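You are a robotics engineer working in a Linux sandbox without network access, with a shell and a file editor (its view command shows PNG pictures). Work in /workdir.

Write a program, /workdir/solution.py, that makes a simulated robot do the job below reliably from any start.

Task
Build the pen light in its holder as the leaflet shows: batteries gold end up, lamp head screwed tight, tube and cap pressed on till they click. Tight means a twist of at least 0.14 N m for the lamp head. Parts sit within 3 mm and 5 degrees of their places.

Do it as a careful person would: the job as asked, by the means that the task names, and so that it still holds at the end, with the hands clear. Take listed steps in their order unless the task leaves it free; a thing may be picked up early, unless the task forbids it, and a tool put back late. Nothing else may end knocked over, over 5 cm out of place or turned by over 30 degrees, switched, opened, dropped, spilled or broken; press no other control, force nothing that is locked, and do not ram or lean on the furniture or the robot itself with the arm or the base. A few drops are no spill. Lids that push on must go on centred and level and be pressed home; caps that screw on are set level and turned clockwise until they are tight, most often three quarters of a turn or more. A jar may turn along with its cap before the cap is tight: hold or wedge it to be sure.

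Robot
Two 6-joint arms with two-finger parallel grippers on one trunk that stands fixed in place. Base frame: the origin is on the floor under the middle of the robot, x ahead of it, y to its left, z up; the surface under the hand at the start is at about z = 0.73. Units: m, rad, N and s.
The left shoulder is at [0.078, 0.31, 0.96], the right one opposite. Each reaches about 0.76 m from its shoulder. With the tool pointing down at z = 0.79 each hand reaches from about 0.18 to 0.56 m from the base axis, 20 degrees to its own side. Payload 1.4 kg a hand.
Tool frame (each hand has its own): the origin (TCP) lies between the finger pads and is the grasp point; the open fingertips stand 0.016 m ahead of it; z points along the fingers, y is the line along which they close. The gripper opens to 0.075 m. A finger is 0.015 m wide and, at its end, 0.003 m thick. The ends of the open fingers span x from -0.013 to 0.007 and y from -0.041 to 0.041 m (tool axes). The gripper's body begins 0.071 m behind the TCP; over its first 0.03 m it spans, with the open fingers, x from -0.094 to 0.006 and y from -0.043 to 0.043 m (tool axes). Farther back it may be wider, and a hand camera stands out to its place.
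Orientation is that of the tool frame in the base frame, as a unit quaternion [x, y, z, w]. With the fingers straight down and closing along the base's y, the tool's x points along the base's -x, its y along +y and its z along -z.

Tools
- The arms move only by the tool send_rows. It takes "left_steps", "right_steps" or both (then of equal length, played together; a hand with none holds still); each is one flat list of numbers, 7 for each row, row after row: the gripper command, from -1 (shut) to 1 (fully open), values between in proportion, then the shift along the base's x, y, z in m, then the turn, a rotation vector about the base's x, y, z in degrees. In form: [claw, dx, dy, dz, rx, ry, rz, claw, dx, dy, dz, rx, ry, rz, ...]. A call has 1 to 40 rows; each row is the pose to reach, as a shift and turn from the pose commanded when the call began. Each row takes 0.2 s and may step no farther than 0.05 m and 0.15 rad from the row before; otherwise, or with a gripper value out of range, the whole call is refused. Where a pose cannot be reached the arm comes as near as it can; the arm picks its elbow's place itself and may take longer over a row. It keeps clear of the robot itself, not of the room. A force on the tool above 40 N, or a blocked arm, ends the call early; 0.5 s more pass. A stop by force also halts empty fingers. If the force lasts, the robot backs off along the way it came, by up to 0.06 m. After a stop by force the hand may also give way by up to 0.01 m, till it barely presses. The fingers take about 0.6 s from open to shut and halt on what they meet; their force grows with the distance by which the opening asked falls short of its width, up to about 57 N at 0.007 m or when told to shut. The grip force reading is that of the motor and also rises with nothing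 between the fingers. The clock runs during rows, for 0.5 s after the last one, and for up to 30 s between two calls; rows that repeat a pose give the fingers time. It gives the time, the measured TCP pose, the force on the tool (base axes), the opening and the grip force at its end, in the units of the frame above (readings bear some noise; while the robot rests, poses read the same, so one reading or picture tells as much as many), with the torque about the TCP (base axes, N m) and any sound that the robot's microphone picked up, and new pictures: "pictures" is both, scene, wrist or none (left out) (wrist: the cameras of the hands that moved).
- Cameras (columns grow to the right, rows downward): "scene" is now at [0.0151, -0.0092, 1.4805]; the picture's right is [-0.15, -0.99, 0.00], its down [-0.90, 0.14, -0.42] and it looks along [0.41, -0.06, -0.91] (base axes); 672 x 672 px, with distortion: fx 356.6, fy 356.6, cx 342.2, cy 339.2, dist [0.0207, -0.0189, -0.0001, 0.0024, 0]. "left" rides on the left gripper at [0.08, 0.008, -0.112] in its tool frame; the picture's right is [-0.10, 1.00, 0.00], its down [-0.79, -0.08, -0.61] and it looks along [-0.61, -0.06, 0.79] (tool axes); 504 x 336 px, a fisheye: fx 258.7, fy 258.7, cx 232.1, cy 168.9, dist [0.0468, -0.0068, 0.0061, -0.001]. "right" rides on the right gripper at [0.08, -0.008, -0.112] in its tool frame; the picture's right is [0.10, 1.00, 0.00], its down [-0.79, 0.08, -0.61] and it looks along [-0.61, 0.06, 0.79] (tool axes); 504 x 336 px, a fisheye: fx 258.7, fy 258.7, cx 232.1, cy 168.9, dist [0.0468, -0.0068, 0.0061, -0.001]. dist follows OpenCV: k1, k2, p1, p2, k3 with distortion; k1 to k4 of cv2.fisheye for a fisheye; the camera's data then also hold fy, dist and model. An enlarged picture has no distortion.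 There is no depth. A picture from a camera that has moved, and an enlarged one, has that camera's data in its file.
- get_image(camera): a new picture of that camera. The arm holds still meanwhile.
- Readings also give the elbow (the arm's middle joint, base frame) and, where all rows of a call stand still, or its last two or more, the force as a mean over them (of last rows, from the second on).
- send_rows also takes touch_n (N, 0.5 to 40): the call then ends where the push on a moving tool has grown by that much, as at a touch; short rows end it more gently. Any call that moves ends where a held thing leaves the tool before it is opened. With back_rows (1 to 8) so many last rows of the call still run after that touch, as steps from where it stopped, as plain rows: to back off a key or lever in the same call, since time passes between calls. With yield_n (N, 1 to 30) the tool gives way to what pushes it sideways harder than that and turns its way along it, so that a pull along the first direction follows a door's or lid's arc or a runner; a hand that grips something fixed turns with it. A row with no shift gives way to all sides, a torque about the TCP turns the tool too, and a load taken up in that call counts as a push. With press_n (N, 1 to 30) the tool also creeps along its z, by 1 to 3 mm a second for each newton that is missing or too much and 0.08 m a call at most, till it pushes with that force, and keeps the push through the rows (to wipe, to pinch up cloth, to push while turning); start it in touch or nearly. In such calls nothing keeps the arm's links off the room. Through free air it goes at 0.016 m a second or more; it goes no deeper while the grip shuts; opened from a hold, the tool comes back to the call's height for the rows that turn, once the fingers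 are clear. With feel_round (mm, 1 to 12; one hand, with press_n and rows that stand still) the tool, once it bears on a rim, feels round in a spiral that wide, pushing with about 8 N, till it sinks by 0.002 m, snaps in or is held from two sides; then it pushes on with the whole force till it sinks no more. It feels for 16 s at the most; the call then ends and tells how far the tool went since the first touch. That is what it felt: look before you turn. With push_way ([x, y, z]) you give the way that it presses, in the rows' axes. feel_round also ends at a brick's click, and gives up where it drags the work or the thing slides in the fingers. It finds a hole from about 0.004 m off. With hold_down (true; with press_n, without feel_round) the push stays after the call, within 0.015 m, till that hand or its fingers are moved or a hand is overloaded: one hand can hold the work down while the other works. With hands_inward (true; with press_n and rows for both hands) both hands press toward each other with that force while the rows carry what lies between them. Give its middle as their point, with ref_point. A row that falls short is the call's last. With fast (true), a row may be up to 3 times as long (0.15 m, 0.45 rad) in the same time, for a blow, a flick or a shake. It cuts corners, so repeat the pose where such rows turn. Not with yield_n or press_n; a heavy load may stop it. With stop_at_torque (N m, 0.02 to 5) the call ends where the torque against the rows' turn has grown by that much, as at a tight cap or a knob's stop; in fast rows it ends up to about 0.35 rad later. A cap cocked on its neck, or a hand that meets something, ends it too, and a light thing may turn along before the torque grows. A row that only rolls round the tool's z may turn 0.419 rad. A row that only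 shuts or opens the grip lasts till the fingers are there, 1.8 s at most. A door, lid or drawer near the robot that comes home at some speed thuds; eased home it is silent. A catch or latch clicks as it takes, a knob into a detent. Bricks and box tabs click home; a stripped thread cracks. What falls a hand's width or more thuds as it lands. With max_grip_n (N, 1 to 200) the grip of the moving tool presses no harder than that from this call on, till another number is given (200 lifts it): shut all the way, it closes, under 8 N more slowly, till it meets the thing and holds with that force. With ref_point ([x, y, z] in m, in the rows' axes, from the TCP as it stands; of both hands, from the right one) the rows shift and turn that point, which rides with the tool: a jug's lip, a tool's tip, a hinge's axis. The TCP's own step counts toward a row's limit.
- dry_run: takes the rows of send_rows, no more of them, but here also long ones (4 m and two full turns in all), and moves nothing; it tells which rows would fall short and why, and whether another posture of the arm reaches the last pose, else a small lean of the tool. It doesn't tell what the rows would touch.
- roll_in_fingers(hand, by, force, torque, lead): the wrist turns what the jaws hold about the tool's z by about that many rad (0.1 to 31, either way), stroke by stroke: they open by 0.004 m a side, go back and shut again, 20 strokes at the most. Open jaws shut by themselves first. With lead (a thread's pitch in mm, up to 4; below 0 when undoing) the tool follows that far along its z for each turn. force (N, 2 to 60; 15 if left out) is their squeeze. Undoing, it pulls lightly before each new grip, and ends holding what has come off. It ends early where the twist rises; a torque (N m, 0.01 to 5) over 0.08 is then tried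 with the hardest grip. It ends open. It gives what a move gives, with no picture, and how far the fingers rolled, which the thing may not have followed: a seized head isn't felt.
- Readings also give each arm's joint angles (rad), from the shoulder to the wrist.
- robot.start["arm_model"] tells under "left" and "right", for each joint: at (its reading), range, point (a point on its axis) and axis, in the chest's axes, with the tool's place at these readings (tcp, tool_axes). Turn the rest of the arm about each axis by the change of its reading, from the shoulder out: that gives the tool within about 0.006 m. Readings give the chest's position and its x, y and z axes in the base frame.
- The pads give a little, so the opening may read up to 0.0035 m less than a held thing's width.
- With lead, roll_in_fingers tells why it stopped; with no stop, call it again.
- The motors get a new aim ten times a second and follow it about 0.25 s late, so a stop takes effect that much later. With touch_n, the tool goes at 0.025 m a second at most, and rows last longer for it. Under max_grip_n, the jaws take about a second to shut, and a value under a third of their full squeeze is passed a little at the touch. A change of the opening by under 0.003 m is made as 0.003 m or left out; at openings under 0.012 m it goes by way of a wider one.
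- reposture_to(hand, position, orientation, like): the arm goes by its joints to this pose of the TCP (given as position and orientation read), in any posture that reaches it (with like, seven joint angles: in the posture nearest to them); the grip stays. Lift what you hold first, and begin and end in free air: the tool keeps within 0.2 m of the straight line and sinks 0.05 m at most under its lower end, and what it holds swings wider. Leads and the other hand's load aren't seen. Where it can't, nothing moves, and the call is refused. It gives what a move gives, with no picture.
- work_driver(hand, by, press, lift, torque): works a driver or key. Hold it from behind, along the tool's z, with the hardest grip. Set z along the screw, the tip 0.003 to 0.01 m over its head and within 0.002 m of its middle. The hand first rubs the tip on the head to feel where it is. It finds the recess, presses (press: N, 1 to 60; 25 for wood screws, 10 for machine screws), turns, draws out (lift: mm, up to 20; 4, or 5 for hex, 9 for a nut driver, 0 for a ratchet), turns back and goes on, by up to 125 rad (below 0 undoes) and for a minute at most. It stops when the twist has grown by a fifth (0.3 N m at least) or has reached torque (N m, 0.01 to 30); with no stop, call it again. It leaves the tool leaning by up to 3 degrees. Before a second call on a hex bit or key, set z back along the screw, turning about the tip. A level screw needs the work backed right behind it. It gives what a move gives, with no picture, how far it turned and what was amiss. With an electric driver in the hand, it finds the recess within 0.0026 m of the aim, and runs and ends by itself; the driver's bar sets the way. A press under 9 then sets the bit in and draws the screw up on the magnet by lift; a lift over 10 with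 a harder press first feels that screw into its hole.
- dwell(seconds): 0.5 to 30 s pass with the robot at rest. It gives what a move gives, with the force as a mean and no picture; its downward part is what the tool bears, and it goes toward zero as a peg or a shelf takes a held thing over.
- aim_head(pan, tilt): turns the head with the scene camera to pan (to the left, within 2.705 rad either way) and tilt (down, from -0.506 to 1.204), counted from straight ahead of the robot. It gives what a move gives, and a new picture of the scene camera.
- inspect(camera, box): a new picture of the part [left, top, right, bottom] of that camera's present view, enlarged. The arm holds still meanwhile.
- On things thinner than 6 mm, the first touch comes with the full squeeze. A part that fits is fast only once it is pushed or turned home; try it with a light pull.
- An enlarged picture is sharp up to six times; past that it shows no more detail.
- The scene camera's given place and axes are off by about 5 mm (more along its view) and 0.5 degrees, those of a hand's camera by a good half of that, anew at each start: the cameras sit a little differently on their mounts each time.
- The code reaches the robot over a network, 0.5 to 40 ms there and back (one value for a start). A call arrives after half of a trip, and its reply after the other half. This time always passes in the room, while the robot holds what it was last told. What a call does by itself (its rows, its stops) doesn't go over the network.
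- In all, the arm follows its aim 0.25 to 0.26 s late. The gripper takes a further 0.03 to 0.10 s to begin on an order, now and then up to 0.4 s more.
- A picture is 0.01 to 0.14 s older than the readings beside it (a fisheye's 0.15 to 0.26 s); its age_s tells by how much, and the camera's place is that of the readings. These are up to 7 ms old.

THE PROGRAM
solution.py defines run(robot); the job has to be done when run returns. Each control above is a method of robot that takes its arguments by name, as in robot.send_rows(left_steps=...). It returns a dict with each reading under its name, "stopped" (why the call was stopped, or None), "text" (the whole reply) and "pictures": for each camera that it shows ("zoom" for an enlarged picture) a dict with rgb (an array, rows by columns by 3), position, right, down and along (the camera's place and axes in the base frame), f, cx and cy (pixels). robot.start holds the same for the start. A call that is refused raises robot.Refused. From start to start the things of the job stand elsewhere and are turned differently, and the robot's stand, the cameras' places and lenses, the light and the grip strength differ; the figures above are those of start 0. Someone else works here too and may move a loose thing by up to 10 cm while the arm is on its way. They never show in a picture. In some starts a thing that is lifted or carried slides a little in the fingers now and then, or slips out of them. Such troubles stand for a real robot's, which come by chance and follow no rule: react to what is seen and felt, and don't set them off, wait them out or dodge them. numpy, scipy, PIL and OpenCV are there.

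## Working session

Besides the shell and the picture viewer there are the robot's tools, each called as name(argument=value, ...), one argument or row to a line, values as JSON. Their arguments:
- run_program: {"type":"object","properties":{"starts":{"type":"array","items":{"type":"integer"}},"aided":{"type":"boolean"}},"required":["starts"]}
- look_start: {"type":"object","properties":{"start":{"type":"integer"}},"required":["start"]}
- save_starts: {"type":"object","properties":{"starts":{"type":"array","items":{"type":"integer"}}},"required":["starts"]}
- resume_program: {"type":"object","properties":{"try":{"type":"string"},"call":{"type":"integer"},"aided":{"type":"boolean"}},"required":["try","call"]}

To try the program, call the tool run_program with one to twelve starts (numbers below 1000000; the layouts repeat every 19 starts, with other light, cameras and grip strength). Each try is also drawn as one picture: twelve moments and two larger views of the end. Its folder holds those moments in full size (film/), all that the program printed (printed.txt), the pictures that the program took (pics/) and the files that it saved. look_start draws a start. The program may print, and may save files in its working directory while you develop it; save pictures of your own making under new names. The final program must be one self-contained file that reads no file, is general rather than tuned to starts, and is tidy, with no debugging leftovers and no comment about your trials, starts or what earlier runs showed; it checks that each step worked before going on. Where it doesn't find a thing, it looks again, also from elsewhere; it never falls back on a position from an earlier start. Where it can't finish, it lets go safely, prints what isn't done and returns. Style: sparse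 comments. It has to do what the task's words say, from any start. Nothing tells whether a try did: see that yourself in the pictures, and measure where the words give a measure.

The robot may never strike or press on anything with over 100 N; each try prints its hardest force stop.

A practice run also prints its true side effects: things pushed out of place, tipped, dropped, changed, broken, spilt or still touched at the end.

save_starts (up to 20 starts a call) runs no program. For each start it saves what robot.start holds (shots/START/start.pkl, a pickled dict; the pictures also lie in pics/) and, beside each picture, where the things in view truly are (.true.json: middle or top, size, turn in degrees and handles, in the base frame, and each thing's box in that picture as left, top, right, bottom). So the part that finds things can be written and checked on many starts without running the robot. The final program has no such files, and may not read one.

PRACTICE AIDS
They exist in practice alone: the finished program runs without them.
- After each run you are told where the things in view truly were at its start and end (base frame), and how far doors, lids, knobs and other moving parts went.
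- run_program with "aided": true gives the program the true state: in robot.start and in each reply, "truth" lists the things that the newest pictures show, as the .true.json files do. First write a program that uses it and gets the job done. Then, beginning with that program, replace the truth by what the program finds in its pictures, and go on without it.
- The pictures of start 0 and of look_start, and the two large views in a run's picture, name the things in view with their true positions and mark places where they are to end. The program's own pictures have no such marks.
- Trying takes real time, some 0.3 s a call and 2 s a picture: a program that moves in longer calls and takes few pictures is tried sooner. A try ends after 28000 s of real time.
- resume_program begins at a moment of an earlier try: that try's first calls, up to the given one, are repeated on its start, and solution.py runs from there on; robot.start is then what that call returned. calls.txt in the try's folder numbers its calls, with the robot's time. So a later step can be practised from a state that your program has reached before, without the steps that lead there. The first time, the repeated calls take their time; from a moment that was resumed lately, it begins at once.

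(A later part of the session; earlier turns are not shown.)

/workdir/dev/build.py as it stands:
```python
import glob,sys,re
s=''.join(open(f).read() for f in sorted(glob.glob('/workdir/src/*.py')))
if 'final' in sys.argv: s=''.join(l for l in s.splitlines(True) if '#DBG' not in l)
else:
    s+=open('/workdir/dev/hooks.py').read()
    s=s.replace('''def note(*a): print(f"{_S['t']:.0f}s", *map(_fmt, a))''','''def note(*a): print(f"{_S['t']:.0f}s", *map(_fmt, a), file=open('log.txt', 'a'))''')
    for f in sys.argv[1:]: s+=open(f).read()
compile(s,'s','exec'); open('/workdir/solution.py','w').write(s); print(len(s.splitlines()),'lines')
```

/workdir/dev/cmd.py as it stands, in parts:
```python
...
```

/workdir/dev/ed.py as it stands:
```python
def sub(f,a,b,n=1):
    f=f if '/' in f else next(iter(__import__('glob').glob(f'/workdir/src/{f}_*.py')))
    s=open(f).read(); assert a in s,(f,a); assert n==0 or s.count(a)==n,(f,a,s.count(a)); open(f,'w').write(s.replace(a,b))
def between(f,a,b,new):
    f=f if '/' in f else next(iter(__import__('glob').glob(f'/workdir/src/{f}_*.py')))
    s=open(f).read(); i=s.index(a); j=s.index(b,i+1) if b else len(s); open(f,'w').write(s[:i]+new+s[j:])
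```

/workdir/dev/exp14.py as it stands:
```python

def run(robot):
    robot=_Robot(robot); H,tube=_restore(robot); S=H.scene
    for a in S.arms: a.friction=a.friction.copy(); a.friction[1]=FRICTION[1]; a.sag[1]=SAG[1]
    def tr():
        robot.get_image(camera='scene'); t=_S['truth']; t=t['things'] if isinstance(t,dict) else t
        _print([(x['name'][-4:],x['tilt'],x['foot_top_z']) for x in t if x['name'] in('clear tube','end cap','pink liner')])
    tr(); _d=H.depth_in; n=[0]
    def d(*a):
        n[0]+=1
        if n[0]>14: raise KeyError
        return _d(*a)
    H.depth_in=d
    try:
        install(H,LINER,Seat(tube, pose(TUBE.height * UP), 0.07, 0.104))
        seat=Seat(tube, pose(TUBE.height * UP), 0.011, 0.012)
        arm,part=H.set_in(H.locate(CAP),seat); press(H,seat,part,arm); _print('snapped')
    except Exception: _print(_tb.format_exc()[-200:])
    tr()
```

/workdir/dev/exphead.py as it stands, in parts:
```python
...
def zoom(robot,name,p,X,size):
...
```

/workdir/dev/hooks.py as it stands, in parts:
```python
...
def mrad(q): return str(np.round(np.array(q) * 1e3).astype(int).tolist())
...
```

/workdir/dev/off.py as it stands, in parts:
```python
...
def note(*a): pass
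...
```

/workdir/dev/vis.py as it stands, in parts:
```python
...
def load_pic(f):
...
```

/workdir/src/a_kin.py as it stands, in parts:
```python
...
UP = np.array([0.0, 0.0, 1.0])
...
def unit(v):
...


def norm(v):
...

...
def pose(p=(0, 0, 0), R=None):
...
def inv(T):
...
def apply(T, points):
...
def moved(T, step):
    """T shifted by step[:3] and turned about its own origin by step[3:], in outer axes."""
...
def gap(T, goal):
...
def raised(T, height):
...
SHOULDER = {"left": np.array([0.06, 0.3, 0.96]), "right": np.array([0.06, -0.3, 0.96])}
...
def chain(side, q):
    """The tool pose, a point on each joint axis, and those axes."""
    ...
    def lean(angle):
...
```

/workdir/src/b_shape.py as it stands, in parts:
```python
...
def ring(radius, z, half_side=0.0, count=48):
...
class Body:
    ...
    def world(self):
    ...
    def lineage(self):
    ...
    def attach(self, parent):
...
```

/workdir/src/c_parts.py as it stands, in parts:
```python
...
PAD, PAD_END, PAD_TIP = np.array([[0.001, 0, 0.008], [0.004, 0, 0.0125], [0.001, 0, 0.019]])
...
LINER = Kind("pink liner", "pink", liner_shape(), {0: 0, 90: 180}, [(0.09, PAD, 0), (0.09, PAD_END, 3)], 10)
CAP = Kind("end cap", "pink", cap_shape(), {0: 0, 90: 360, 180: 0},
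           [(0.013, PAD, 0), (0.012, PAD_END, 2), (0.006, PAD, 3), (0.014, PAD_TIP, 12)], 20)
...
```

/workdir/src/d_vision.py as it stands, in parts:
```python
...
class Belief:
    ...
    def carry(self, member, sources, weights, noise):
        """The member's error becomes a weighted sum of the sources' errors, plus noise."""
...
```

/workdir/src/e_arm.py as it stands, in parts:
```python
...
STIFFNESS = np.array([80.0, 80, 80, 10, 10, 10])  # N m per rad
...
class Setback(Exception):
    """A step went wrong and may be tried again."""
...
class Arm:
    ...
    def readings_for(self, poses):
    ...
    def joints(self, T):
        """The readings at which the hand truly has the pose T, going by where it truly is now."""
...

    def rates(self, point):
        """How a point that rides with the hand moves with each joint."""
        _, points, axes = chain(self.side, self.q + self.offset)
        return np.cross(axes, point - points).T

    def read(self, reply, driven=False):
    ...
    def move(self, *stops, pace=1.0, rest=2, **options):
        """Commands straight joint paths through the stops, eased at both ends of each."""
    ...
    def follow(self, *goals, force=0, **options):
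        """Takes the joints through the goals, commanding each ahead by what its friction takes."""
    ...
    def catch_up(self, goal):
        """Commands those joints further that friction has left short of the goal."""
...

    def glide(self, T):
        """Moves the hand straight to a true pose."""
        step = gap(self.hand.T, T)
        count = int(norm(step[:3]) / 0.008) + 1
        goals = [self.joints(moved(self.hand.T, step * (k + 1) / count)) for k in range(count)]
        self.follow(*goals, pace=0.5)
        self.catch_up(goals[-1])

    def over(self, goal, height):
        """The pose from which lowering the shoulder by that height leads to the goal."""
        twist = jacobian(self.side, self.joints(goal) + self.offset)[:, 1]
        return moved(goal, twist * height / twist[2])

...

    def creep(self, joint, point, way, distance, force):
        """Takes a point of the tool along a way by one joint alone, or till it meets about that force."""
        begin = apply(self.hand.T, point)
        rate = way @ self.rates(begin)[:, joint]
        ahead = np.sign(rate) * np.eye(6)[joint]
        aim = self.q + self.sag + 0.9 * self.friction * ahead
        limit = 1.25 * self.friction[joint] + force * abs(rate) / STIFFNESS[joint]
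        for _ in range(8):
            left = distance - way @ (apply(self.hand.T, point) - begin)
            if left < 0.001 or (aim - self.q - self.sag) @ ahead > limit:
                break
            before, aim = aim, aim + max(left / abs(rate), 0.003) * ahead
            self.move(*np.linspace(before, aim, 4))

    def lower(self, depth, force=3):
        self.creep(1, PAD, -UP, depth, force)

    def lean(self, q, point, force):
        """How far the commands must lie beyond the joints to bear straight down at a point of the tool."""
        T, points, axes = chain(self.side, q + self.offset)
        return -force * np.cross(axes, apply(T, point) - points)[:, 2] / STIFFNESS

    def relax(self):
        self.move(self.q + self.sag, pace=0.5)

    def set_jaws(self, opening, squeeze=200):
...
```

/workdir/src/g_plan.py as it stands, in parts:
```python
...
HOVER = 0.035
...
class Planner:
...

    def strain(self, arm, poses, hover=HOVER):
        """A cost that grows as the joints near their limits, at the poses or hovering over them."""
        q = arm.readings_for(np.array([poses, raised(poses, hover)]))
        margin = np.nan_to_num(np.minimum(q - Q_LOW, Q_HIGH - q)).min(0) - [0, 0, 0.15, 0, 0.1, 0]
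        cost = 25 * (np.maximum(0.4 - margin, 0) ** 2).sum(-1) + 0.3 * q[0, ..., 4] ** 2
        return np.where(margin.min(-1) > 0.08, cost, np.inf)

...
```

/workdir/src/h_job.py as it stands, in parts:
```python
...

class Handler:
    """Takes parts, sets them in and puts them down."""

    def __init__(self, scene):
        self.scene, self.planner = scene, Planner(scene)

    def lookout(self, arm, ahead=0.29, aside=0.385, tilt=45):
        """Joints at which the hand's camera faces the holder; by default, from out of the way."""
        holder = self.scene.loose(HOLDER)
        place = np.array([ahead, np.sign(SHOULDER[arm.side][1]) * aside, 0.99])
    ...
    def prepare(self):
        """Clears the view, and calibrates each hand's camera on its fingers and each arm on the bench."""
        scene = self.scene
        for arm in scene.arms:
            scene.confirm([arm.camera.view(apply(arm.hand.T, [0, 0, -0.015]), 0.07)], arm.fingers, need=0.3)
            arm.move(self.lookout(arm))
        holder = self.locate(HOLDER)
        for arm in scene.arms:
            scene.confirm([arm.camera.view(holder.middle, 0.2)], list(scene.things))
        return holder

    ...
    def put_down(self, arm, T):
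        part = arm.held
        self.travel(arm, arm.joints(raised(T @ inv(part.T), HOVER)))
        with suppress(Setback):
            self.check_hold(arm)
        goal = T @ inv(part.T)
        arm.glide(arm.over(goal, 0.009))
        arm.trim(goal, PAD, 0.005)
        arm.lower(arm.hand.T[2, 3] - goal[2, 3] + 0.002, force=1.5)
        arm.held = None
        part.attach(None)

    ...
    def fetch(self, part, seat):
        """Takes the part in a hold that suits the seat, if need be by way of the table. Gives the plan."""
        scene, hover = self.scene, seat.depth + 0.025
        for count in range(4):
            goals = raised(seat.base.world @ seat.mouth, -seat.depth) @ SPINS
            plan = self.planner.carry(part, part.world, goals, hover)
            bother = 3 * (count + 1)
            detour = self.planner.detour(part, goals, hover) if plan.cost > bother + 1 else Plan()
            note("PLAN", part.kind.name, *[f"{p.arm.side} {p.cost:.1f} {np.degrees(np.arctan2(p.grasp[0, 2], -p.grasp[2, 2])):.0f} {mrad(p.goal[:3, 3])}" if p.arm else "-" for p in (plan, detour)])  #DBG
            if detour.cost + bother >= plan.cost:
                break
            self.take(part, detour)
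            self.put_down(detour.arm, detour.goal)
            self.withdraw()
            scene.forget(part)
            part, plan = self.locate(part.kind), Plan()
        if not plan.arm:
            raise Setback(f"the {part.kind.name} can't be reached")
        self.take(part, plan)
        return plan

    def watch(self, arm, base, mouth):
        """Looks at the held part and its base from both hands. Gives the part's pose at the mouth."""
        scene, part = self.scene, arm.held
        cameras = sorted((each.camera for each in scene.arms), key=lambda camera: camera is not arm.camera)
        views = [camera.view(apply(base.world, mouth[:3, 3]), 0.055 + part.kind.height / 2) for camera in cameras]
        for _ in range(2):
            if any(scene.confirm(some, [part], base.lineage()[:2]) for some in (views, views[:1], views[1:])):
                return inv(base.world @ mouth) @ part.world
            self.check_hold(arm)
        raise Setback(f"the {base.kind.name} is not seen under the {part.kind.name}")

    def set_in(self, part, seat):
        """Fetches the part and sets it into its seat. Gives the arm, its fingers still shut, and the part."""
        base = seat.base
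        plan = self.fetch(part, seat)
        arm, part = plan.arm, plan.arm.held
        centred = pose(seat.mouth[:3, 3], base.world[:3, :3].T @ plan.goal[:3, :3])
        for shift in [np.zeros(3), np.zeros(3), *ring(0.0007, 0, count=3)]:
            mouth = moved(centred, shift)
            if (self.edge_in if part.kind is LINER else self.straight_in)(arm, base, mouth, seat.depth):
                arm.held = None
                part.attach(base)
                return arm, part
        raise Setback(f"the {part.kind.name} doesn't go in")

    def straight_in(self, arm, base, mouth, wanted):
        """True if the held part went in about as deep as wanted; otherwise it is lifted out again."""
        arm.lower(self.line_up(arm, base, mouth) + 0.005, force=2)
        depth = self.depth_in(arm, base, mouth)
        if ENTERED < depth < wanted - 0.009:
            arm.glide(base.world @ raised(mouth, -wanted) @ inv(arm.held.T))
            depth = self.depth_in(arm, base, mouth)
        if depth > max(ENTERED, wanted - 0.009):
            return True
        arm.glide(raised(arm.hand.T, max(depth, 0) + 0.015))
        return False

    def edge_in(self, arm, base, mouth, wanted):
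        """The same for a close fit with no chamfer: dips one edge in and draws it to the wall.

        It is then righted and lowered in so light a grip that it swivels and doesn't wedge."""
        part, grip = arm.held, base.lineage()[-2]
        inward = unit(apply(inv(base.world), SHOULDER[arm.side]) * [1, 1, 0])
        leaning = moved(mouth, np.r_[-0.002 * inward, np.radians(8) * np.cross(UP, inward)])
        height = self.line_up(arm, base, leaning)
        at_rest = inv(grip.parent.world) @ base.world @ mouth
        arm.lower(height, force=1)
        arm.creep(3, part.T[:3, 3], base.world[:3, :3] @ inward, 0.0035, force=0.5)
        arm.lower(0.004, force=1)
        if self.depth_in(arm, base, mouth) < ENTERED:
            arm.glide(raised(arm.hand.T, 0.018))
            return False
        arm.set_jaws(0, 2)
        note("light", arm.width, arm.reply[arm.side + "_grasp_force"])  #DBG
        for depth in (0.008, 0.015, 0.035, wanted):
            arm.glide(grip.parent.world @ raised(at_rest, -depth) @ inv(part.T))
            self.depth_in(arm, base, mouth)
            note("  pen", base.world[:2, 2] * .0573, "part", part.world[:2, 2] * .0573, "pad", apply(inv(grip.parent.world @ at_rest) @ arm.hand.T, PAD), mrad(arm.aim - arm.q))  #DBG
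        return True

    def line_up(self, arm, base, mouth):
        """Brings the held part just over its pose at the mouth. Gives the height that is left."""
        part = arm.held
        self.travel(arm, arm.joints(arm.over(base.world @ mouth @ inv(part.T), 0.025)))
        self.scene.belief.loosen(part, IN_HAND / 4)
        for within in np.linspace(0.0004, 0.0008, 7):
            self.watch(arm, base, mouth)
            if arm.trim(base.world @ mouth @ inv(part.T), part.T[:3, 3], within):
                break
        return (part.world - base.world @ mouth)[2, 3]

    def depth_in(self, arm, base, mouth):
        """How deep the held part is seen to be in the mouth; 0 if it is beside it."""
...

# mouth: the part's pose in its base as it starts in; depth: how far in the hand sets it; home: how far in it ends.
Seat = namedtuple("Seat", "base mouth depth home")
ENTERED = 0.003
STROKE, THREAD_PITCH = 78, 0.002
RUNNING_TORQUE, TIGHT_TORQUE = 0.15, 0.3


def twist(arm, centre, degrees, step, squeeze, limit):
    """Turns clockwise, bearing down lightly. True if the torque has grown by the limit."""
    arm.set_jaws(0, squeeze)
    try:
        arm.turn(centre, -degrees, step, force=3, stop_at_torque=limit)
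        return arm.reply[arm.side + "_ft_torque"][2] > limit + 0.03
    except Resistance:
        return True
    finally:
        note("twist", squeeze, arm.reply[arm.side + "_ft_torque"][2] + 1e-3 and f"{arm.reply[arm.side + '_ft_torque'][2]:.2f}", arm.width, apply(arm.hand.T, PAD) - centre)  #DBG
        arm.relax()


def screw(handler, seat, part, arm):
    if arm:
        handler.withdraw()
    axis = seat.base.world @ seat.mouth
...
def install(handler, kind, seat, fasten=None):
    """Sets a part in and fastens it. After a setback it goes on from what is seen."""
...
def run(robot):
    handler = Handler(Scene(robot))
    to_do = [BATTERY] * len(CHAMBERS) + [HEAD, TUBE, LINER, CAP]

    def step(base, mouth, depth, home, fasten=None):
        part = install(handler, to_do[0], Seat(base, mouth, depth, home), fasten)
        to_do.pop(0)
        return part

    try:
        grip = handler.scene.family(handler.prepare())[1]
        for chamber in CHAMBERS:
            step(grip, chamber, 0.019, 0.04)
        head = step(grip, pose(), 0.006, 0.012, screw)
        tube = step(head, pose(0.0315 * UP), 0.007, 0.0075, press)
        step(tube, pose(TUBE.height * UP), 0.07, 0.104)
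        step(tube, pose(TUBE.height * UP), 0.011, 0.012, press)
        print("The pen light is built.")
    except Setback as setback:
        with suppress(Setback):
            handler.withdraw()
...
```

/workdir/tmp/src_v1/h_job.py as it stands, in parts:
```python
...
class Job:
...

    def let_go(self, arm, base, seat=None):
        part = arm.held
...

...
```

View /workdir/tmp/a.png

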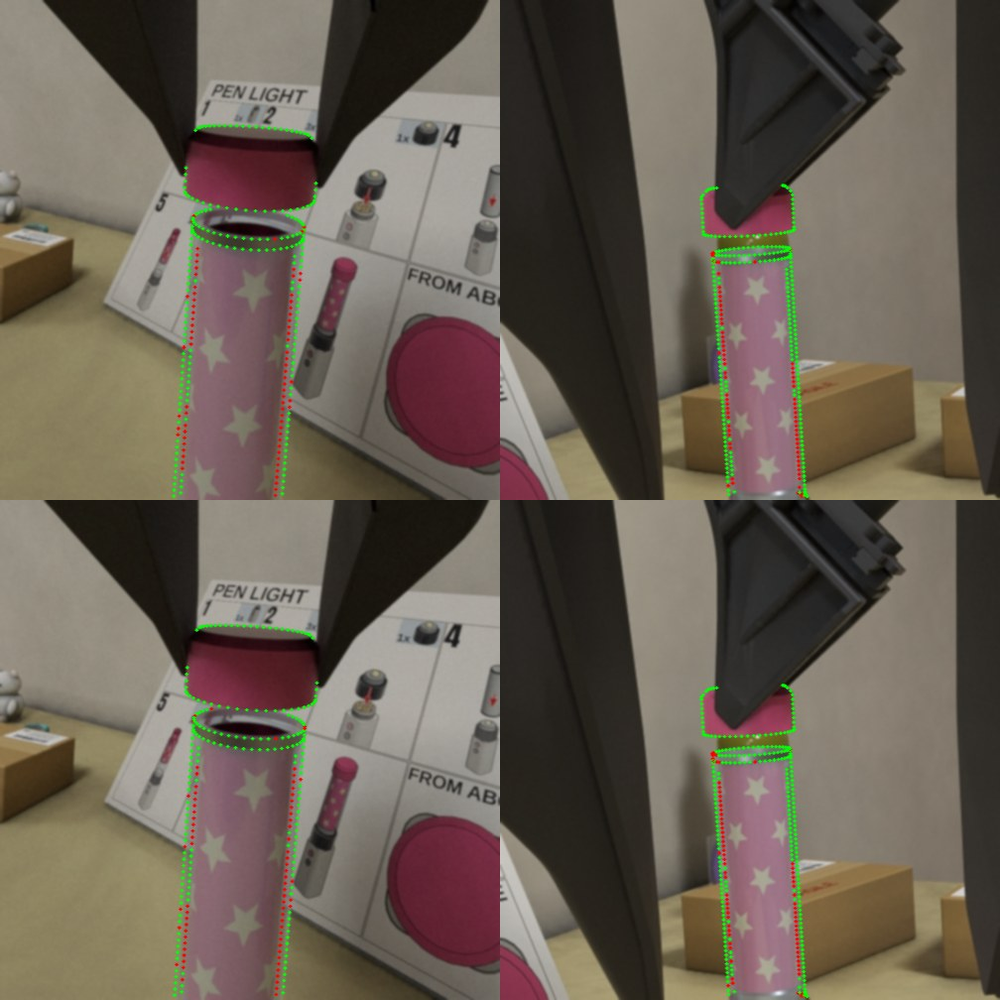

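```bash
cd /workdir && cat > tmp/e.py <<'EOF'
exec(open('dev/ed.py').read())
between('h','    def edge_in(','    def line_up(','''    def edge_in(self, arm, base, mouth, wanted):
        """The same for a close fit with no chamfer: dips one edge past the rim and draws it to the wall.

        The part is then righted and lowered in so light a grip that it can't wedge."""
        part, holder = arm.held, base.lineage()[-1]
        inward = unit(apply(inv(base.world), SHOULDER[arm.side]) * [1, 1, 0])
        draw = inward * np.sign(base.kind.radius - part.kind.radius)
        height = self.line_up(arm, base, moved(mouth, np.r_[-0.002 * draw, np.radians(5.5) * np.cross(UP, inward)]))
        at_rest = inv(holder.world) @ base.world @ mouth
        arm.lower(height, force=1)
        self.depth_in(arm, base, mouth)  #DBG
        arm.creep(3, part.T[:3, 3], base.world[:3, :3] @ draw, 0.0035, force=0.5)
        self.depth_in(arm, base, mouth)  #DBG
        arm.lower(0.006, force=1)
        depth = self.depth_in(arm, base, mouth)
        for stage in sorted({0.011, min(0.03, wanted), wanted}):
            if depth > ENTERED:
                arm.set_jaws(0, 2)
                arm.slide(holder.world @ raised(at_rest, -stage) @ inv(part.T))
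                depth = self.depth_in(arm, base, mouth)
                note("  pen", base.world[:2, 2] * .0573, "part", part.world[:2, 2] * .0573, "pad", apply(inv(holder.world @ at_rest) @ arm.hand.T, PAD), mrad(arm.aim - arm.q))  #DBG
        if depth < ENTERED:
            arm.set_jaws(0, part.kind.squeeze)
            arm.glide(raised(arm.hand.T, 0.018))
        return depth > ENTERED

''')
between('e','    def glide(self, T):','    def over(','''    def slide(self, T):
        """Moves the hand slowly and straight toward a true pose. Gives the joints aimed at."""
        step = gap(self.hand.T, T)
        count = int(max(norm(step[:3]) / 0.008, np.abs(self.joints(T) - self.q).max() / 0.025)) + 1
        goals = [self.joints(moved(self.hand.T, step * (k + 1) / count)) for k in range(count)]
        self.follow(*goals, pace=0.5)
        return goals[-1]

    def glide(self, T):
        self.catch_up(self.slide(T))

''')
EOF
python3 tmp/e.py && python3 dev/build.py tmp/state_*LINER.py dev/exp14.py; cat > dev/g <<'EOF'
#!/bin/bash
# g START PATTERN : grep newest log compactly
d=$(ls -d /workdir/runs/*_start$1 | tail -1)
grep -E "${2:-pen |depth|PRINT|PLAN|pressed|REJ}" $d/log.txt | cut -c1-130 | sed 's/  */ /g; s/mm//g; s/ -\?0\.0\]/]/'
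EOF
chmod +x dev/g
```

```text
1751 lines
```

resume_program(
  try="029_start5",
  call=348,
  aided=true,
)

```text
start 5: the program ran to its end; ended at 1196 s after 204 calls; force stops 0; side effects: pen liner pink is still touched; picture: runs/040_start5/film.png
truly, at the start (base frame, m): slim battery middle [0.558, 0.211, 0.757], turned -98.0 degrees; slim battery middle [0.552, 0.171, 0.757], turned -98.0 degrees; slim battery middle [0.547, 0.132, 0.757], turned -98.0 degrees; pink liner middle [0.506, -0.054, 0.78], turned 3.0 degrees; lamp head middle [0.534, 0.05, 0.748], turned 77.0 degrees; clear tube middle [0.617, -0.145, 0.747], turned 94.0 degrees; end cap middle [0.469, -0.107, 0.739], turned 176.0 degrees; blue liner middle [0.54, -0.28, 0.79], turned -90.0 degrees; pen light grip middle [0.585, -0.05, 0.777], turned -90.0 degrees; peg block middle [0.585, -0.28, 0.744], turned -90.0 degrees; small parcel middle [0.605, 0.42, 0.76], turned -6.0 degrees; battery block middle [0.552, 0.171, 0.739], turned -98.0 degrees
truly, at the end (base frame, m): pink liner middle [0.589, -0.049, 0.994], turned 0.0 degrees; lamp head middle [0.587, -0.049, 0.828], turned 77.0 degrees; clear tube middle [0.589, -0.048, 0.889], turned 43.0 degrees; end cap middle [0.469, -0.107, 0.739], turned 176.0 degrees; pen light grip middle [0.586, -0.049, 0.778], turned -90.0 degrees; blue liner middle [0.54, -0.28, 0.79], turned -90.0 degrees; battery block middle [0.548, 0.168, 0.739], turned -99.0 degrees; peg block middle [0.585, -0.28, 0.744], turned -90.0 degrees; small parcel middle [0.605, 0.42, 0.76], turned -6.0 degrees; leaflet middle [0.908, 0.024, 0.863], turned -103.0 degrees
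[('iner', 0, [0.73, 0.83]), ('tube', 0, [0.833, 0.945]), (' cap', 0, [0.73, 0.749])]
^^
  File "solution.py", line 1493, in edge_in
    depth = self.depth_in(arm, base, mouth)
  File "solution.py", line 1743, in d
    if n[0]>14: raise KeyError
                ^^^^^^^^^^^^^^
KeyError

[('iner', 6, [0.942, 1.046]), ('tube', 2, [0.832, 0.946]), (' cap', 0, [0.73, 0.749])]
```

```bash
cd /workdir && dev/g 5
```

```text
0s PLAN pink liner right 1.2 48 [591, -41, 875] -
913s depth 0.1 [1.7 -0.3] [-5.5 -0.4]
917s depth 0.0 [1.5 -0.2] [-5.6 -0.4]
925s depth 0.4 [1.9 0.2] [-7.4 -0.4]
968s depth -0.1 [1.6 0.6] [-5.0 -0.5]
972s depth -0.1 [1.5 0.6] [-5.0 -0.5]
978s depth 0.2 [1.8 0.5] [-6.9 -0.5]
1001s depth -0.5 [0.8 -0.1] [-4.9 -0.2]
1005s depth 0.1 [0.6 -0.1] [-4.8 -0.3]
1011s depth 0.4 [0.9 -0.1] [-6.6 -0.4]
1063s depth -1.6 [1.7 0.2] [-4.5 0.4]
1067s depth -0.7 [-0.5 0.1] [-4.0 0.5]
1075s depth 0.5 [-0.6 0.1] [-3.5 0.1]
1131s v32 rl iner 0.97/121 0.40/84 0.91/127 0.49/310 [-4.1 -1.6 12.6] * REJECTED
1131s v33 r iner 0.84/169 0.33/73 [8.8 4.1 6.1] * REJECTED
1184s depth -0.4 [1.9 -0.3] [-5.3 -0.4]
1188s depth -0.4 [1.8 -0.2] [-5.3 -0.4]
```

```bash
cd /workdir && cat dev/plan_test.py; sed -n 1,127p src/a_kin.py
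```

```text
exec(open('/workdir/dev/off.py').read().split("if __name__")[0])
def truth_scene(k):
    S=Scene(Off(0)); S.distances=np.ones((2,2,2)); tr={}
    for n in (k,k+19,k+38):
        for f in glob.glob(f'shots/{n}/pics/*.true.json'):
            j=json.load(open(f))
            for x in (j if isinstance(j,list) else j['things']): tr.setdefault(x['name'],x)
    for x in (LAY[str(k)] if isinstance(LAY,dict) else LAY[k]): tr.setdefault(x['name'],x)
    at=lambda nm: pose([*tr[nm]['centre'][:2],TABLE])
    H=S.add(Part(HOLDER,pose([0.045,.23,0])@at('blue liner')),spread(1,1)); G=S.add(Part(GRIP,NECK,H),spread(1,1))
    S.add(Part(LINER,at('blue liner')),spread(1,1))
    P={K.name:S.add(Part(K,at(K.name)@(spin(tr[K.name]['yaw']+90)@list(K.resting_poses(30))[1] if K is TUBE else pose())),spread(1,1)) for K in (HEAD,TUBE,LINER,CAP)}
    B=[]
    if 'battery block' in tr:
        b=S.add(Part(BLOCK,at('battery block')@spin(tr['battery block']['yaw'])),spread(1,1)); B=[S.add(Part(BATTERY,T,b),spread(1,1)) for T in SLOTS]
    for a,m in zip(S.arms,(1,-1)):
        a.hand.T=pose([.29,m*.385,.99],tool_axes(-m*52,45)); a.q=joints_for(a.side,a.hand.T)
    return S,G,B,P
sh=lambda r: f"{r.arm.side[0]} {r.cost:4.1f} t{np.degrees(np.arctan2(r.grasp[0,2],-r.grasp[2,2])):4.0f} h{apply(r.grasp,PAD)[2]*1e3:3.0f}" if r.arm else '-'*17
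if __name__=='__main__':
  for k in map(int,sys.argv[1:]):
    S,G,B,P=truth_scene(k); pl=Planner(S); o=[]; t=time.time()
    for p,z,d in [(b,0,.019) for b in B[:1]]+[(P['lamp head'],0,.006),(P['clear tube'],.02,.007),(P['pink liner'],.124,.07),(P['end cap'],.124,.011)]:
        if p.kind is HEAD: [S.forget(b) for b in B]
        goals=raised(G.world,z-d)@SPINS
        r=pl.carry(p,p.world,goals,d+.025); o.append(sh(r))
        if r.cost>4: r=pl.detour(p,goals,d+.025); o[-1]+=' => '+sh(r)+(f' up{r.goal[2,2]:.0f}' if r.arm else '')
        p.T,p.parent=raised(G.world,z-d-(.027 if p.kind in(LINER,BATTERY) else 0)),None
    print(f'{k:2}',' | '.join(o[1:]),round(time.time()-t,1))
from collections import namedtuple
from contextlib import suppress
from functools import lru_cache

import cv2
import numpy as np
from scipy import ndimage
from scipy.spatial import ConvexHull
from scipy.spatial.transform import Rotation

UP = np.array([0.0, 0.0, 1.0])
TABLE = 0.73
SIDES = ("left", "right")


# ---------------------------------------------------------------- geometry

def unit(v):
    return v / np.maximum(np.linalg.norm(v, axis=-1, keepdims=True), 1e-12)


def norm(v):
    return np.linalg.norm(v, axis=-1)


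def exp_rot(v):
    return cv2.Rodrigues(np.asarray(v, float))[0]


def log_rot(R):
    return Rotation.from_matrix(R).as_rotvec()


def pose(p=(0, 0, 0), R=None):
    T = np.eye(4)
    T[:3, 3] = p
    if R is not None:
        T[:3, :3] = R
    return T


def inv(T):
    return pose(-T[:3, :3].T @ T[:3, 3], T[:3, :3].T)


def apply(T, points):
    return np.asarray(points, float) @ T[:3, :3].T + T[:3, 3]


def moved(T, step):
    """T shifted by step[:3] and turned about its own origin by step[3:], in outer axes."""
    turn = exp_rot(step[3:]) if len(step) == 6 else np.eye(3)
    return pose(T[:3, 3] + step[:3], turn @ T[:3, :3])


def gap(T, goal):
    return np.r_[goal[:3, 3] - T[:3, 3], log_rot(goal[:3, :3] @ T[:3, :3].T)]


def spin(degrees):
    return pose(R=exp_rot(np.radians(degrees) * UP))


def raised(T, height):
    return pose(height * UP) @ T


def tool_axes(heading, tilt):
    """Jaws level, fingers leaning from straight down by tilt toward heading (degrees)."""
    angles = np.stack(np.broadcast_arrays(heading, 180.0 - np.asarray(tilt)), -1)
    return Rotation.from_euler("ZY", angles, degrees=True).as_matrix()


# ---------------------------------------------------------------- arm model

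SHOULDER = {"left": np.array([0.06, 0.3, 0.96]), "right": np.array([0.06, -0.3, 0.96])}
UPPER_ARM, FOREARM, BEND = 0.264, np.hypot(0.245, 0.06), np.arctan2(0.06, 0.245)
WRIST_TO_TCP = np.array([0.044, 0.0, 0.1663])
Q_LOW = np.array([-2.5, -1.536, BEND, -1.536, -1.536, -2.059])
Q_HIGH = np.array([2.5, 2.059, 3.054, 1.536, 1.536, 2.059])


def joints_for(side, T):
    """Joint angles for one or many tool poses; nan where out of reach."""
    x, z = T[..., :3, 0], T[..., :3, 2]
    wrist = T[..., :3, 3] - T[..., :3, :3] @ WRIST_TO_TCP - SHOULDER[side]
    out = unit(wrist * [1, 1, 0])
    pitch = np.arctan2((z * out).sum(-1), z[..., 2]) % (2 * np.pi)
    sin, cos = np.sin(pitch)[..., None], np.cos(pitch)[..., None]
    link, across = out * sin + UP * cos, out * cos - UP * sin
    reach = wrist - 0.074 * link - 0.02 * out
    c = ((reach ** 2).sum(-1) - UPPER_ARM ** 2 - FOREARM ** 2) / (2 * UPPER_ARM * FOREARM)
    elbow = np.arccos(np.where(np.abs(c) <= 1, c, np.nan))
    lift = np.arctan2((reach * out).sum(-1), reach[..., 2])
    lift = lift - np.arctan2(FOREARM * np.sin(elbow), UPPER_ARM + FOREARM * c)
    swing = np.arcsin(np.clip((z * np.cross(UP, out)).sum(-1), -1, 1))
    roll = np.arctan2((x * np.cross(z, across)).sum(-1), (x * across).sum(-1))
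    yaw = np.arctan2(out[..., 1], out[..., 0])
    return np.stack([yaw, lift, elbow + BEND, pitch - lift - elbow - BEND, swing, roll], -1)


def chain(side, q):
    """The tool pose, a point on each joint axis, and those axes."""
    out = np.array([np.cos(q[0]), np.sin(q[0]), 0.0])
    level = np.array([-out[1], out[0], 0.0])

    def lean(angle):
        return out * np.sin(angle) + UP * np.cos(angle)

    pitch = q[1] + q[2] + q[3]
    links = [SHOULDER[side], 0.02 * out, UPPER_ARM * lean(q[1]),
             FOREARM * lean(q[1] + q[2] - BEND), 0.074 * lean(pitch), np.zeros(3)]
    points = np.cumsum(links, 0)
    across = lean(pitch + np.pi / 2)
    z = lean(pitch) * np.cos(q[4]) + level * np.sin(q[4])
    x = across * np.cos(q[5]) + np.cross(z, across) * np.sin(q[5])
    R = np.stack([x, np.cross(z, x), z], 1)
    return pose(points[5] + R @ WRIST_TO_TCP, R), points, np.array([UP, level, level, level, -across, z])


def tool_pose(side, q):
    return chain(side, q)[0]


def jacobian(side, q):
    T, points, axes = chain(side, q)
    return np.r_[np.cross(axes, T[:3, 3] - points).T, axes.T]
```

```bash
cd /workdir && cat > tmp/e.py <<'EOF'
exec(open('dev/ed.py').read())
between('h','    def set_in(self, part, seat):','    def line_up(','''    def set_in(self, part, seat):
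        """Fetches the part and sets it into its seat. Gives the arm, its fingers still shut, and the part."""
        plan = self.fetch(part, seat)
        arm, part = plan.arm, plan.arm.held
        centred = pose(seat.mouth[:3, 3], seat.base.world[:3, :3].T @ plan.goal[:3, :3])
        for shift in [np.zeros(3), np.zeros(3), *ring(0.0007, 0, count=3)]:
            if (self.edge_in if seat.lean else self.straight_in)(arm, seat, moved(centred, shift)):
                arm.held = None
                part.attach(seat.base)
                return arm, part
        raise Setback(f"the {part.kind.name} doesn't go in")

    def straight_in(self, arm, seat, mouth):
        """True if the held part went in about as deep as it should; otherwise it is lifted out again."""
        base = seat.base
        arm.lower(self.line_up(arm, base, mouth) + 0.005, force=2)
        depth = self.depth_in(arm, base, mouth)
        if ENTERED < depth < seat.depth - 0.009:
            arm.glide(base.world @ raised(mouth, -seat.depth) @ inv(arm.held.T))
            depth = self.depth_in(arm, base, mouth)
        if depth > max(ENTERED, seat.depth - 0.009):
            return True
        arm.glide(raised(arm.hand.T, max(depth, 0) + 0.015))
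        return False

    def edge_in(self, arm, seat, mouth):
        """The same for a close fit with no chamfer: the wrist swings the leaning part's low edge to the wall.

        The part is then righted and lowered in so light a grip that it can't wedge."""
        part, base, inward = arm.held, seat.base, seat.inward(arm)
        leaning = seat.leaning(arm, base.world @ mouth)
        swing = arm.rates(leaning[:3, 3], arm.joints(leaning @ inv(part.T)))[:, 3]
        start = moved(leaning, 0.0012 * UP - 0.001 * inward - 0.003 * swing / (swing @ inward))
        height = self.line_up(arm, base, inv(base.world) @ start)
        holder = base.lineage()[-1]
        at_rest = inv(holder.world) @ base.world @ mouth
        arm.lower(height + 0.0004, force=1)
        self.depth_in(arm, base, mouth)  #DBG
        arm.creep(3, part.T[:3, 3], inward, 0.007, force=0.5)
        self.depth_in(arm, base, mouth)  #DBG
        arm.lower(0.005, force=1)
        depth = self.depth_in(arm, base, mouth)
        for stage in sorted({0.011, min(0.03, seat.depth), seat.depth}):
            if depth > ENTERED:
                arm.set_jaws(0, 2)
                arm.slide(holder.world @ raised(at_rest, -stage) @ inv(part.T))
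                depth = self.depth_in(arm, base, mouth)
                note("  pen", base.world[:2, 2] * .0573, "part", part.world[:2, 2] * .0573, "pad", apply(inv(holder.world @ at_rest) @ arm.hand.T, PAD), mrad(arm.aim - arm.q))  #DBG
        if depth < ENTERED:
            arm.set_jaws(0, part.kind.squeeze)
            arm.glide(raised(arm.hand.T, 0.018))
        return depth > ENTERED

''')
sub('h','''class Handler:
''','''ENTERED = 0.003


class Seat(namedtuple("Seat", "base mouth depth home lean")):
    """mouth: the part's pose in its base as it starts in; lean: by how many degrees it then leans toward the arm;
    depth: how far in the hand sets it; home: how far in it ends."""

    def inward(self, arm):
        return unit((SHOULDER[arm.side] - self.base.middle) * [1, 1, 0])

    def leaning(self, arm, T):
        return moved(T, np.r_[0, 0, 0, np.radians(self.lean) * np.cross(UP, self.inward(arm))])

    def approach(self, arm):
        """The motion from where the part is set to where it first hovers."""
        mouth = self.base.world @ self.mouth
        return raised(self.leaning(arm, mouth), 0.025) @ inv(raised(mouth, -self.depth))


class Handler:
''')
between('h','# mouth: the part','STROKE, THREAD','')
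sub('h','scene, hover = self.scene, seat.depth + 0.025','scene = self.scene')
sub('h','goals, hover)','goals, seat)',2)
sub('h','''    def step(base, mouth, depth, home, fasten=None):
        part = install(handler, to_do[0], Seat(base, mouth, depth, home), fasten)''','''    def step(base, mouth, depth, home, fasten=None, lean=0):
        part = install(handler, to_do[0], Seat(base, mouth, depth, home, lean), fasten)''')
sub('h','0.07, 0.104)','0.07, 0.104, lean=10)')
sub('h','0.011, 0.012, press)','0.011, 0.012, press, lean=-9)')
sub('g','hover=HOVER','seat=None',3)
sub('g','raised(poses, hover)]))','(seat.approach(arm) if seat else pose(HOVER * UP)) @ poses]))')
sub('g',', hover)',', seat)',0)
sub('e','''    def rates(self, point):
        """How a point that rides with the hand moves with each joint."""
        _, points, axes = chain(self.side, self.q + self.offset)''','''    def rates(self, point, q=None):
        """How a point that rides with the hand moves with each joint."""
        _, points, axes = chain(self.side, (self.q if q is None else q) + self.offset)''')
sub('dev/exp14.py','0.07, 0.104)','0.07, 0.104,10)')
sub('dev/exp14.py','0.011, 0.012)','0.011, 0.012,-9)')
sub('dev/exp14.py','>14','>22')
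sub('dev/plan_test.py','''r=pl.carry(p,p.world,goals,d+.025)''','''seat=Seat(G,pose(z*UP),d,0,{LINER:10,CAP:-9}.get(p.kind,0)); r=pl.carry(p,p.world,goals,seat)''')
sub('dev/plan_test.py','goals,d+.025)','goals,seat)')
sub('dev/plan_test.py','o[1:]','o[3:]')
EOF
python3 tmp/e.py && python3 dev/build.py && grep -n hover src/*.py | cut -c1-100; python3 dev/plan_test.py $(seq 0 18); python3 dev/build.py tmp/state_*LINER.py dev/exp14.py
```

```text
1743 lines
src/g_plan.py:55:        """A cost that grows as the joints near their limits, at the poses or hover
src/h_job.py:19:        """The motion from where the part is set to where it first hovers."""
1768 linesTraceback (most recent call last):
  File "/workdir/dev/plan_test.py", line 22, in <module>
    S,G,B,P=truth_scene(k); pl=Planner(S); o=[]; t=time.time()
            ~~~~~~~~~~~^^^
  File "/workdir/dev/plan_test.py", line 3, in truth_scene
    S=Scene(Off(0)); S.distances=np.ones((2,2,2)); tr={}
            ~~~^^^
  File "<string>", line 9, in __init__
  File "/workdir/dev/vis.py", line 4, in load_pic
    p=json.load(open(f[:-4]+'.json')); p={k:(np.array(v) if isinstance(v,list) else v) for k,v in p.items()}
                ~~~~^^^^^^^^^^^^^^^^
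FileNotFoundError: [Errno 2] No such file or directory: 'runs/013_start0/pics/001_scene.json'
```

resume_program(
  try="029_start5",
  call=348,
  aided=true,
)

```text
start 5: the program ran to its end; ended at 1460 s after 351 calls; force stops 0; side effects: pen liner pink is still touched; picture: runs/041_start5/film.png
truly, at the start (base frame, m): slim battery middle [0.558, 0.211, 0.757], turned -98.0 degrees; slim battery middle [0.552, 0.171, 0.757], turned -98.0 degrees; slim battery middle [0.547, 0.132, 0.757], turned -98.0 degrees; pink liner middle [0.506, -0.054, 0.78], turned 3.0 degrees; lamp head middle [0.534, 0.05, 0.748], turned 77.0 degrees; clear tube middle [0.617, -0.145, 0.747], turned 94.0 degrees; end cap middle [0.469, -0.107, 0.739], turned 176.0 degrees; blue liner middle [0.54, -0.28, 0.79], turned -90.0 degrees; pen light grip middle [0.585, -0.05, 0.777], turned -90.0 degrees; peg block middle [0.585, -0.28, 0.744], turned -90.0 degrees; small parcel middle [0.605, 0.42, 0.76], turned -6.0 degrees; battery block middle [0.552, 0.171, 0.739], turned -98.0 degrees
truly, at the end (base frame, m): pink liner middle [0.576, -0.054, 0.996], turned -2.0 degrees; lamp head middle [0.585, -0.05, 0.827], turned 77.0 degrees; clear tube middle [0.585, -0.05, 0.889], turned 41.0 degrees; end cap middle [0.469, -0.107, 0.739], turned 176.0 degrees; pen light grip middle [0.585, -0.05, 0.778], turned -90.0 degrees; blue liner middle [0.54, -0.28, 0.79], turned -90.0 degrees; peg block middle [0.585, -0.28, 0.744], turned -90.0 degrees; battery block middle [0.548, 0.168, 0.739], turned -99.0 degrees; small parcel middle [0.605, 0.42, 0.76], turned -6.0 degrees; leaflet middle [0.908, 0.024, 0.863], turned -103.0 degrees
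[('iner', 0, [0.73, 0.83]), ('tube', 0, [0.833, 0.945]), (' cap', 0, [0.73, 0.749])]
Looking again: a pose is out of reach.
Looking again: a pose is out of reach.
Looking again: a pose is out of reach.
Looking again: a pose is out of reach.
, in edge_in
    self.depth_in(arm, base, mouth)  #DBG
    ~~~~~~~~~~~~~^^^^^^^^^^^^^^^^^^
  File "solution.py", line 1760, in d
    if n[0]>22: raise KeyError
                ^^^^^^^^^^^^^^
KeyError

[('iner', 10, [0.943, 1.048]), ('tube', 0, [0.833, 0.945]), (' cap', 0, [0.73, 0.749])]
```

```bash
cd /workdir && dev/g 5
```

```text
0s PLAN pink liner right 0.3 36 [591, -41, 875] -
887s depth -1.5 [4.2 0.2] [-10.0 -0.7]
891s depth 0.8 [-4.0 -0.1] [-8.1 -0.5]
894s depth 6.1 [-1.6 0.2] [-7.2 -0.2]
896s PRINT Looking again: a pose is out of reach.
927s PLAN pink liner right 0.2 36 [589, -43, 875] -
986s depth -3.4 [4.3 0.3] [-10.4 -1.1]
991s depth 0.1 [-1.4 0.1] [-7.5 -1.3]
994s depth 6.9 [-1.3 -0.2] [-7.1 -1.0]
995s PRINT Looking again: a pose is out of reach.
1029s PLAN pink liner right 0.2 36 [589, -43, 875] -
1088s depth -5.8 [5.2 0.0] [-10.5 -0.3]
1091s depth -2.8 [-0.8 -0.2] [-9.4 -0.0]
1097s depth -2.7 [-1.4 -0.2] [-9.7 0.1]
1120s depth -0.5 [4.0 -0.1] [-9.6 -0.3]
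1124s depth 0.1 [2.2 0.0] [-9.2 -0.3]
1134s depth 0.5 [2.2 0.2] [-9.6 -0.3]
1183s depth -2.5 [3.8 -0.1] [-9.4 -0.3]
1188s depth -0.1 [-1.9 -0.4] [-7.7 -0.3]
1190s depth 2.1 [-2.0 -0.7] [-7.5 -0.3]
1222s depth -0.6 [4.4 0.4] [-9.8 -0.6]
1226s depth 2.0 [-1.5 -0.3] [-7.8 -0.6]
1231s depth 7.9 [-0.4 -0.4] [-6.9 -0.4]
1233s PRINT Looking again: a pose is out of reach.
1266s PLAN pink liner right 0.2 36 [588, -43, 875] -
1345s depth -2.8 [4.6 0.1] [-10.3 -0.0]
1349s depth -0.6 [-0.8 -0.1] [-9.4 0.2]
1354s depth 6.1 [-1.1 -0.1] [-8.6 0.6]
1356s PRINT Looking again: a pose is out of reach.
1387s PLAN pink liner right 0.2 36 [589, -44, 875] -
1453s depth -4.9 [4.5 -0.2] [-10.2 -0.1]
```

```bash
cd /workdir && for t in 887 1088 1120 1222 1453; do dev/t 5 $((t-9)) $t | sed 's/.*iner//' | cut -c30-; python3 dev/cmd.py 5 $((t-5)) $t; echo; done;  python3 dev/cmd.py 5 1184 1190; sed -n 1,14p dev/off.py
```

```text
.81/296 [0.6 -0.2 -0.1] * | [-0.2 -0.0] 10.0 0.40
.79/298 [-1.1 -0.6 -0.7] * | depth -1.5 [4.2 0.2 0.0] [-10.0 -0.7]
883 r 18 moved    0    0   -2    0    0    0 | aim-q   -2    4  -20  -16    4    1 
885 r  6 moved    2    5    6   -2    0    0 | aim-q   -4   44  -27  -15    4    1 
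887 r  6 moved   -2   16    0   -1    0    0 | aim-q   -2   41  -27  -14    4    1 


.82/297 [-0.2 -0.1 0.0] * | [-0.1 0.1] 5.5 0.40
.80/311 [-0.3 -0.2 -1.1] * | depth -5.8 [5.2 0.0 0.0] [-10.5 -0.3]
1085 r  6 moved    0    2    2   -1    0    0 | aim-q   -5   37  -25  -17    3   -1 
1087 r  6 moved    0    2    0    0    0    0 | aim-q   -5   44  -25  -17    3   -1 


.82/297 [-0.4 -0.4 -0.7] * | [-0.2 0.3] 10.3 0.20
.76/295 [0.3 -0.3 -1.2] * | depth -0.5 [4.0 -0.1 0.0] [-9.6 -0.3]
1116 r  6 moved    0    0   -1    0    0    0 | aim-q   -4   37  -29  -15    2   -0 
1118 r  6 moved    0    0    1    0    0   -2 | aim-q   -4   40  -30  -15    2    2 

.82/298 [-0.2 -0.3 -0.2] * | [-0.2 -0.3] 9.2 0.40
.76/295 [-0.3 -0.4 -2.1] * | depth -0.6 [4.4 0.4 0.0] [-9.8 -0.6]
1219 r  6 moved    0    9    2   -2    0    0 | aim-q   -3   37  -27  -19    4    1 
1220 r  6 moved    0    0    0    0    0    0 | aim-q   -3   42  -27  -19    4    1 

.3 0.1] 10.0 0.10
.77/298 [-0.1 0.1 -0.2] * | [0.3 0.4] 10.1 0.10
.80/306 [-0.5 -0.2 -2.1] * | depth -4.9 [4.5 -0.2 0.0] [-10.2 -0.1]
1449 r 18 moved    2    0    0   -2    2    0 | aim-q   -7   -1  -17  -25    4    1 
1452 r  6 moved    0    9    1   -3    0    0 | aim-q   -7   35  -19  -20    4    1 

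1186 r  6 moved    0   -2   -3   14    0   -2 | aim-q   -5    4  -20    6    4    1 
1188 r  6 moved    0    0    0   12    0    0 | aim-q   -5    4  -20    5    4    1 
# offline robot made from saved scene zooms
import glob,pickle,time,sys
for f in sorted(glob.glob('/workdir/src/*.py'))+['/workdir/dev/vis.py']: exec(compile(open(f).read(),f,'exec'))
np.set_printoptions(precision=1,suppress=True,linewidth=200)
U=np.array([1e3,1e3,1e3,57.3,57.3,57.3])
LAY=json.load(open('/workdir/dev/layouts.json'))
class Off:
    def __init__(s,n):
        s.start=pickle.load(open(f'shots/{n}/start.pkl','rb')); s.d=f'runs/013_start{n}/pics/'; s.z=[load_pic(f) for f in sorted(glob.glob(s.d+'*zoom.png'))[:4]]; s.raw=load_pic(s.d+'001_scene.png')
    def aim_head(s,**k): return {'pictures':{'scene':s.raw}}
    def inspect(s,camera,box):
        k=672/(box[2]-box[0]); f=s.raw['f']*k; c=(np.array([s.raw['cx'],s.raw['cy']])-box[:2])*k; out=np.zeros((672,672,3),np.uint8)
        for z in s.z[:1 if k<2 else 4]:
            a=f/z['f']; cv2.warpAffine(z['rgb'],np.array([[a,0,c[0]-a*z['cx']],[0,a,c[1]-a*z['cy']]]),(672,672),out,cv2.INTER_LINEAR,cv2.BORDER_TRANSPARENT)
```

```bash
cd /workdir && cat > tmp/e.py <<'EOF'
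exec(open('dev/ed.py').read())
between('e','    def creep(','    def lean(','''    def creep(self, joint, point, way, distance, force):
        """Takes a point of the tool along a way by one joint alone, or till it meets about that force.

        If the joint has just moved that way, the lead that it needed then is the measure of its friction."""
        begin = apply(self.hand.T, point)
        rate = way @ self.rates(begin)[:, joint]
        ahead = np.sign(rate) * np.eye(6)[joint]
        lead = friction = (self.aim - self.q - self.sag) @ ahead
        if lead < 0.6 * self.friction[joint]:
            lead, friction = 0.8 * self.friction[joint], 1.25 * self.friction[joint]
        aim = self.q + self.sag + lead * ahead
        if joint != 1:
            aim[1] = self.aim[1]
        for _ in range(8):
            left = distance - way @ (apply(self.hand.T, point) - begin)
            push = ((aim - self.q - self.sag) @ ahead - friction) * STIFFNESS[joint] / abs(rate)
            if left < 0.001 or push > force:
                break
            before, aim = aim, aim + max(left / abs(rate), 0.003) * ahead
            self.move(*np.linspace(before, aim, 4))

    def lower(self, depth, force=4):
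        self.creep(1, PAD, -UP, depth, force)

''')
sub('h','''        arm.lower(arm.hand.T[2, 3] - goal[2, 3] + 0.002, force=1.5)
''','''        arm.lower(arm.hand.T[2, 3] - goal[2, 3] - 0.004)
        arm.lower(arm.hand.T[2, 3] - goal[2, 3] + 0.002, force=1.5)
''')
sub('h','''        arm.lower(self.line_up(arm, base, mouth) + 0.005, force=2)
''','''        self.line_up(arm, base, mouth)
        arm.lower((arm.held.world - base.world @ mouth)[2, 3] + 0.005, force=2)
''')
sub('h','''        height = self.line_up(arm, base, inv(base.world) @ start)
''','''        self.line_up(arm, base, start)
        self.watch(arm, base, start)
        note("pen  before", (part.world - base.world @ start)[:3, 3], "exp", (start - mouth)[:3, 3])  #DBG
''')
sub('h','start = moved(leaning,','start = inv(base.world) @ moved(leaning,')
sub('h','arm.lower(height + 0.0004, force=1)','arm.lower((part.world - base.world @ start)[2, 3] + 0.0003)')
sub('h','''        return (part.world - base.world @ mouth)[2, 3]
''','''        arm.lower((part.world - base.world @ mouth)[2, 3] - 0.003)
''')
sub('h','at the mouth. Gives the height that is left.','at the mouth.')
sub('h','''        """The motion from where the part is set to where it first hovers."""
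        mouth = self.base.world @ self.mouth
        return raised(self.leaning(arm, mouth), 0.025) @ inv(raised(mouth, -self.depth))''','''        """The motions from where the part is set to where it hovers, leaning and upright."""
        mouth = self.base.world @ self.mouth
        return raised(np.array([self.leaning(arm, mouth), mouth]), 0.025) @ inv(raised(mouth, -self.depth))''')
sub('g','''        q = arm.readings_for(np.array([poses, (seat.approach(arm) if seat else pose(HOVER * UP)) @ poses]))''','''        motions = seat.approach(arm) if seat else [pose(HOVER * UP)]
        q = arm.readings_for(np.array([poses] + [motion @ poses for motion in motions]))''')
sub('dev/off.py',"s.z=[load_pic(f) for f in sorted(glob.glob(s.d+'*zoom.png'))[:4]]; s.raw=load_pic(s.d+'001_scene.png')","s.z=[]; s.raw=s.start['pictures']['scene']")
EOF
python3 tmp/e.py && python3 dev/build.py && python3 dev/plan_test.py $(seq 0 18); python3 dev/build.py tmp/state_*LINER.py dev/exp14.py
```

```text
1755 lines
 0 r  0.4 t  36 h 90 | r  0.2 t  48 h 13 1.3
 1 r  1.3 t  48 h 90 | l  0.2 t  48 h 13 0.7
 2 r  1.3 t  48 h 90 | r  0.2 t  48 h 13 0.8
 3 l  1.8 t  56 h 90 | l  3.5 t  52 h 13 90.1
 4 r  0.3 t  44 h 13 0.8
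 5 r  1.6 t  52 h 90 | r  0.6 t  48 h 13 0.9
 6 r  0.6 t  40 h 90 | r  0.2 t  48 h 13 0.7
 7 r  0.2 t  48 h 13 0.7
 8 r  1.3 t  48 h 90 | r  0.2 t  48 h 13 0.7
 9 r  2.6 t  52 h 13 112.3
10 r  0.3 t  36 h 90 | r  0.2 t  48 h 13 110.9
11 r  0.4 t  36 h 90 | r  0.2 t  48 h 13 0.8
12 r  1.0 t  44 h 90 | r  0.2 t  48 h 13 75.7
13 r  0.3 t  36 h 90 | r  0.2 t  48 h 13 42.5
14 r  1.0 t  44 h 90 | r  0.2 t  48 h 13 37.1
15 r  2.5 t  64 h 90 | ----------------- => r  1.6 t  52 h 17 up0 31.7
16 r  1.1 t  44 h 90 | r  0.2 t  48 h 13 0.7
17 r  1.3 t  48 h 90 | r  0.2 t  48 h 13 66.7
18 r  1.8 t  52 h 90 | l  0.2 t  48 h 13 1.2
1780 lines
```

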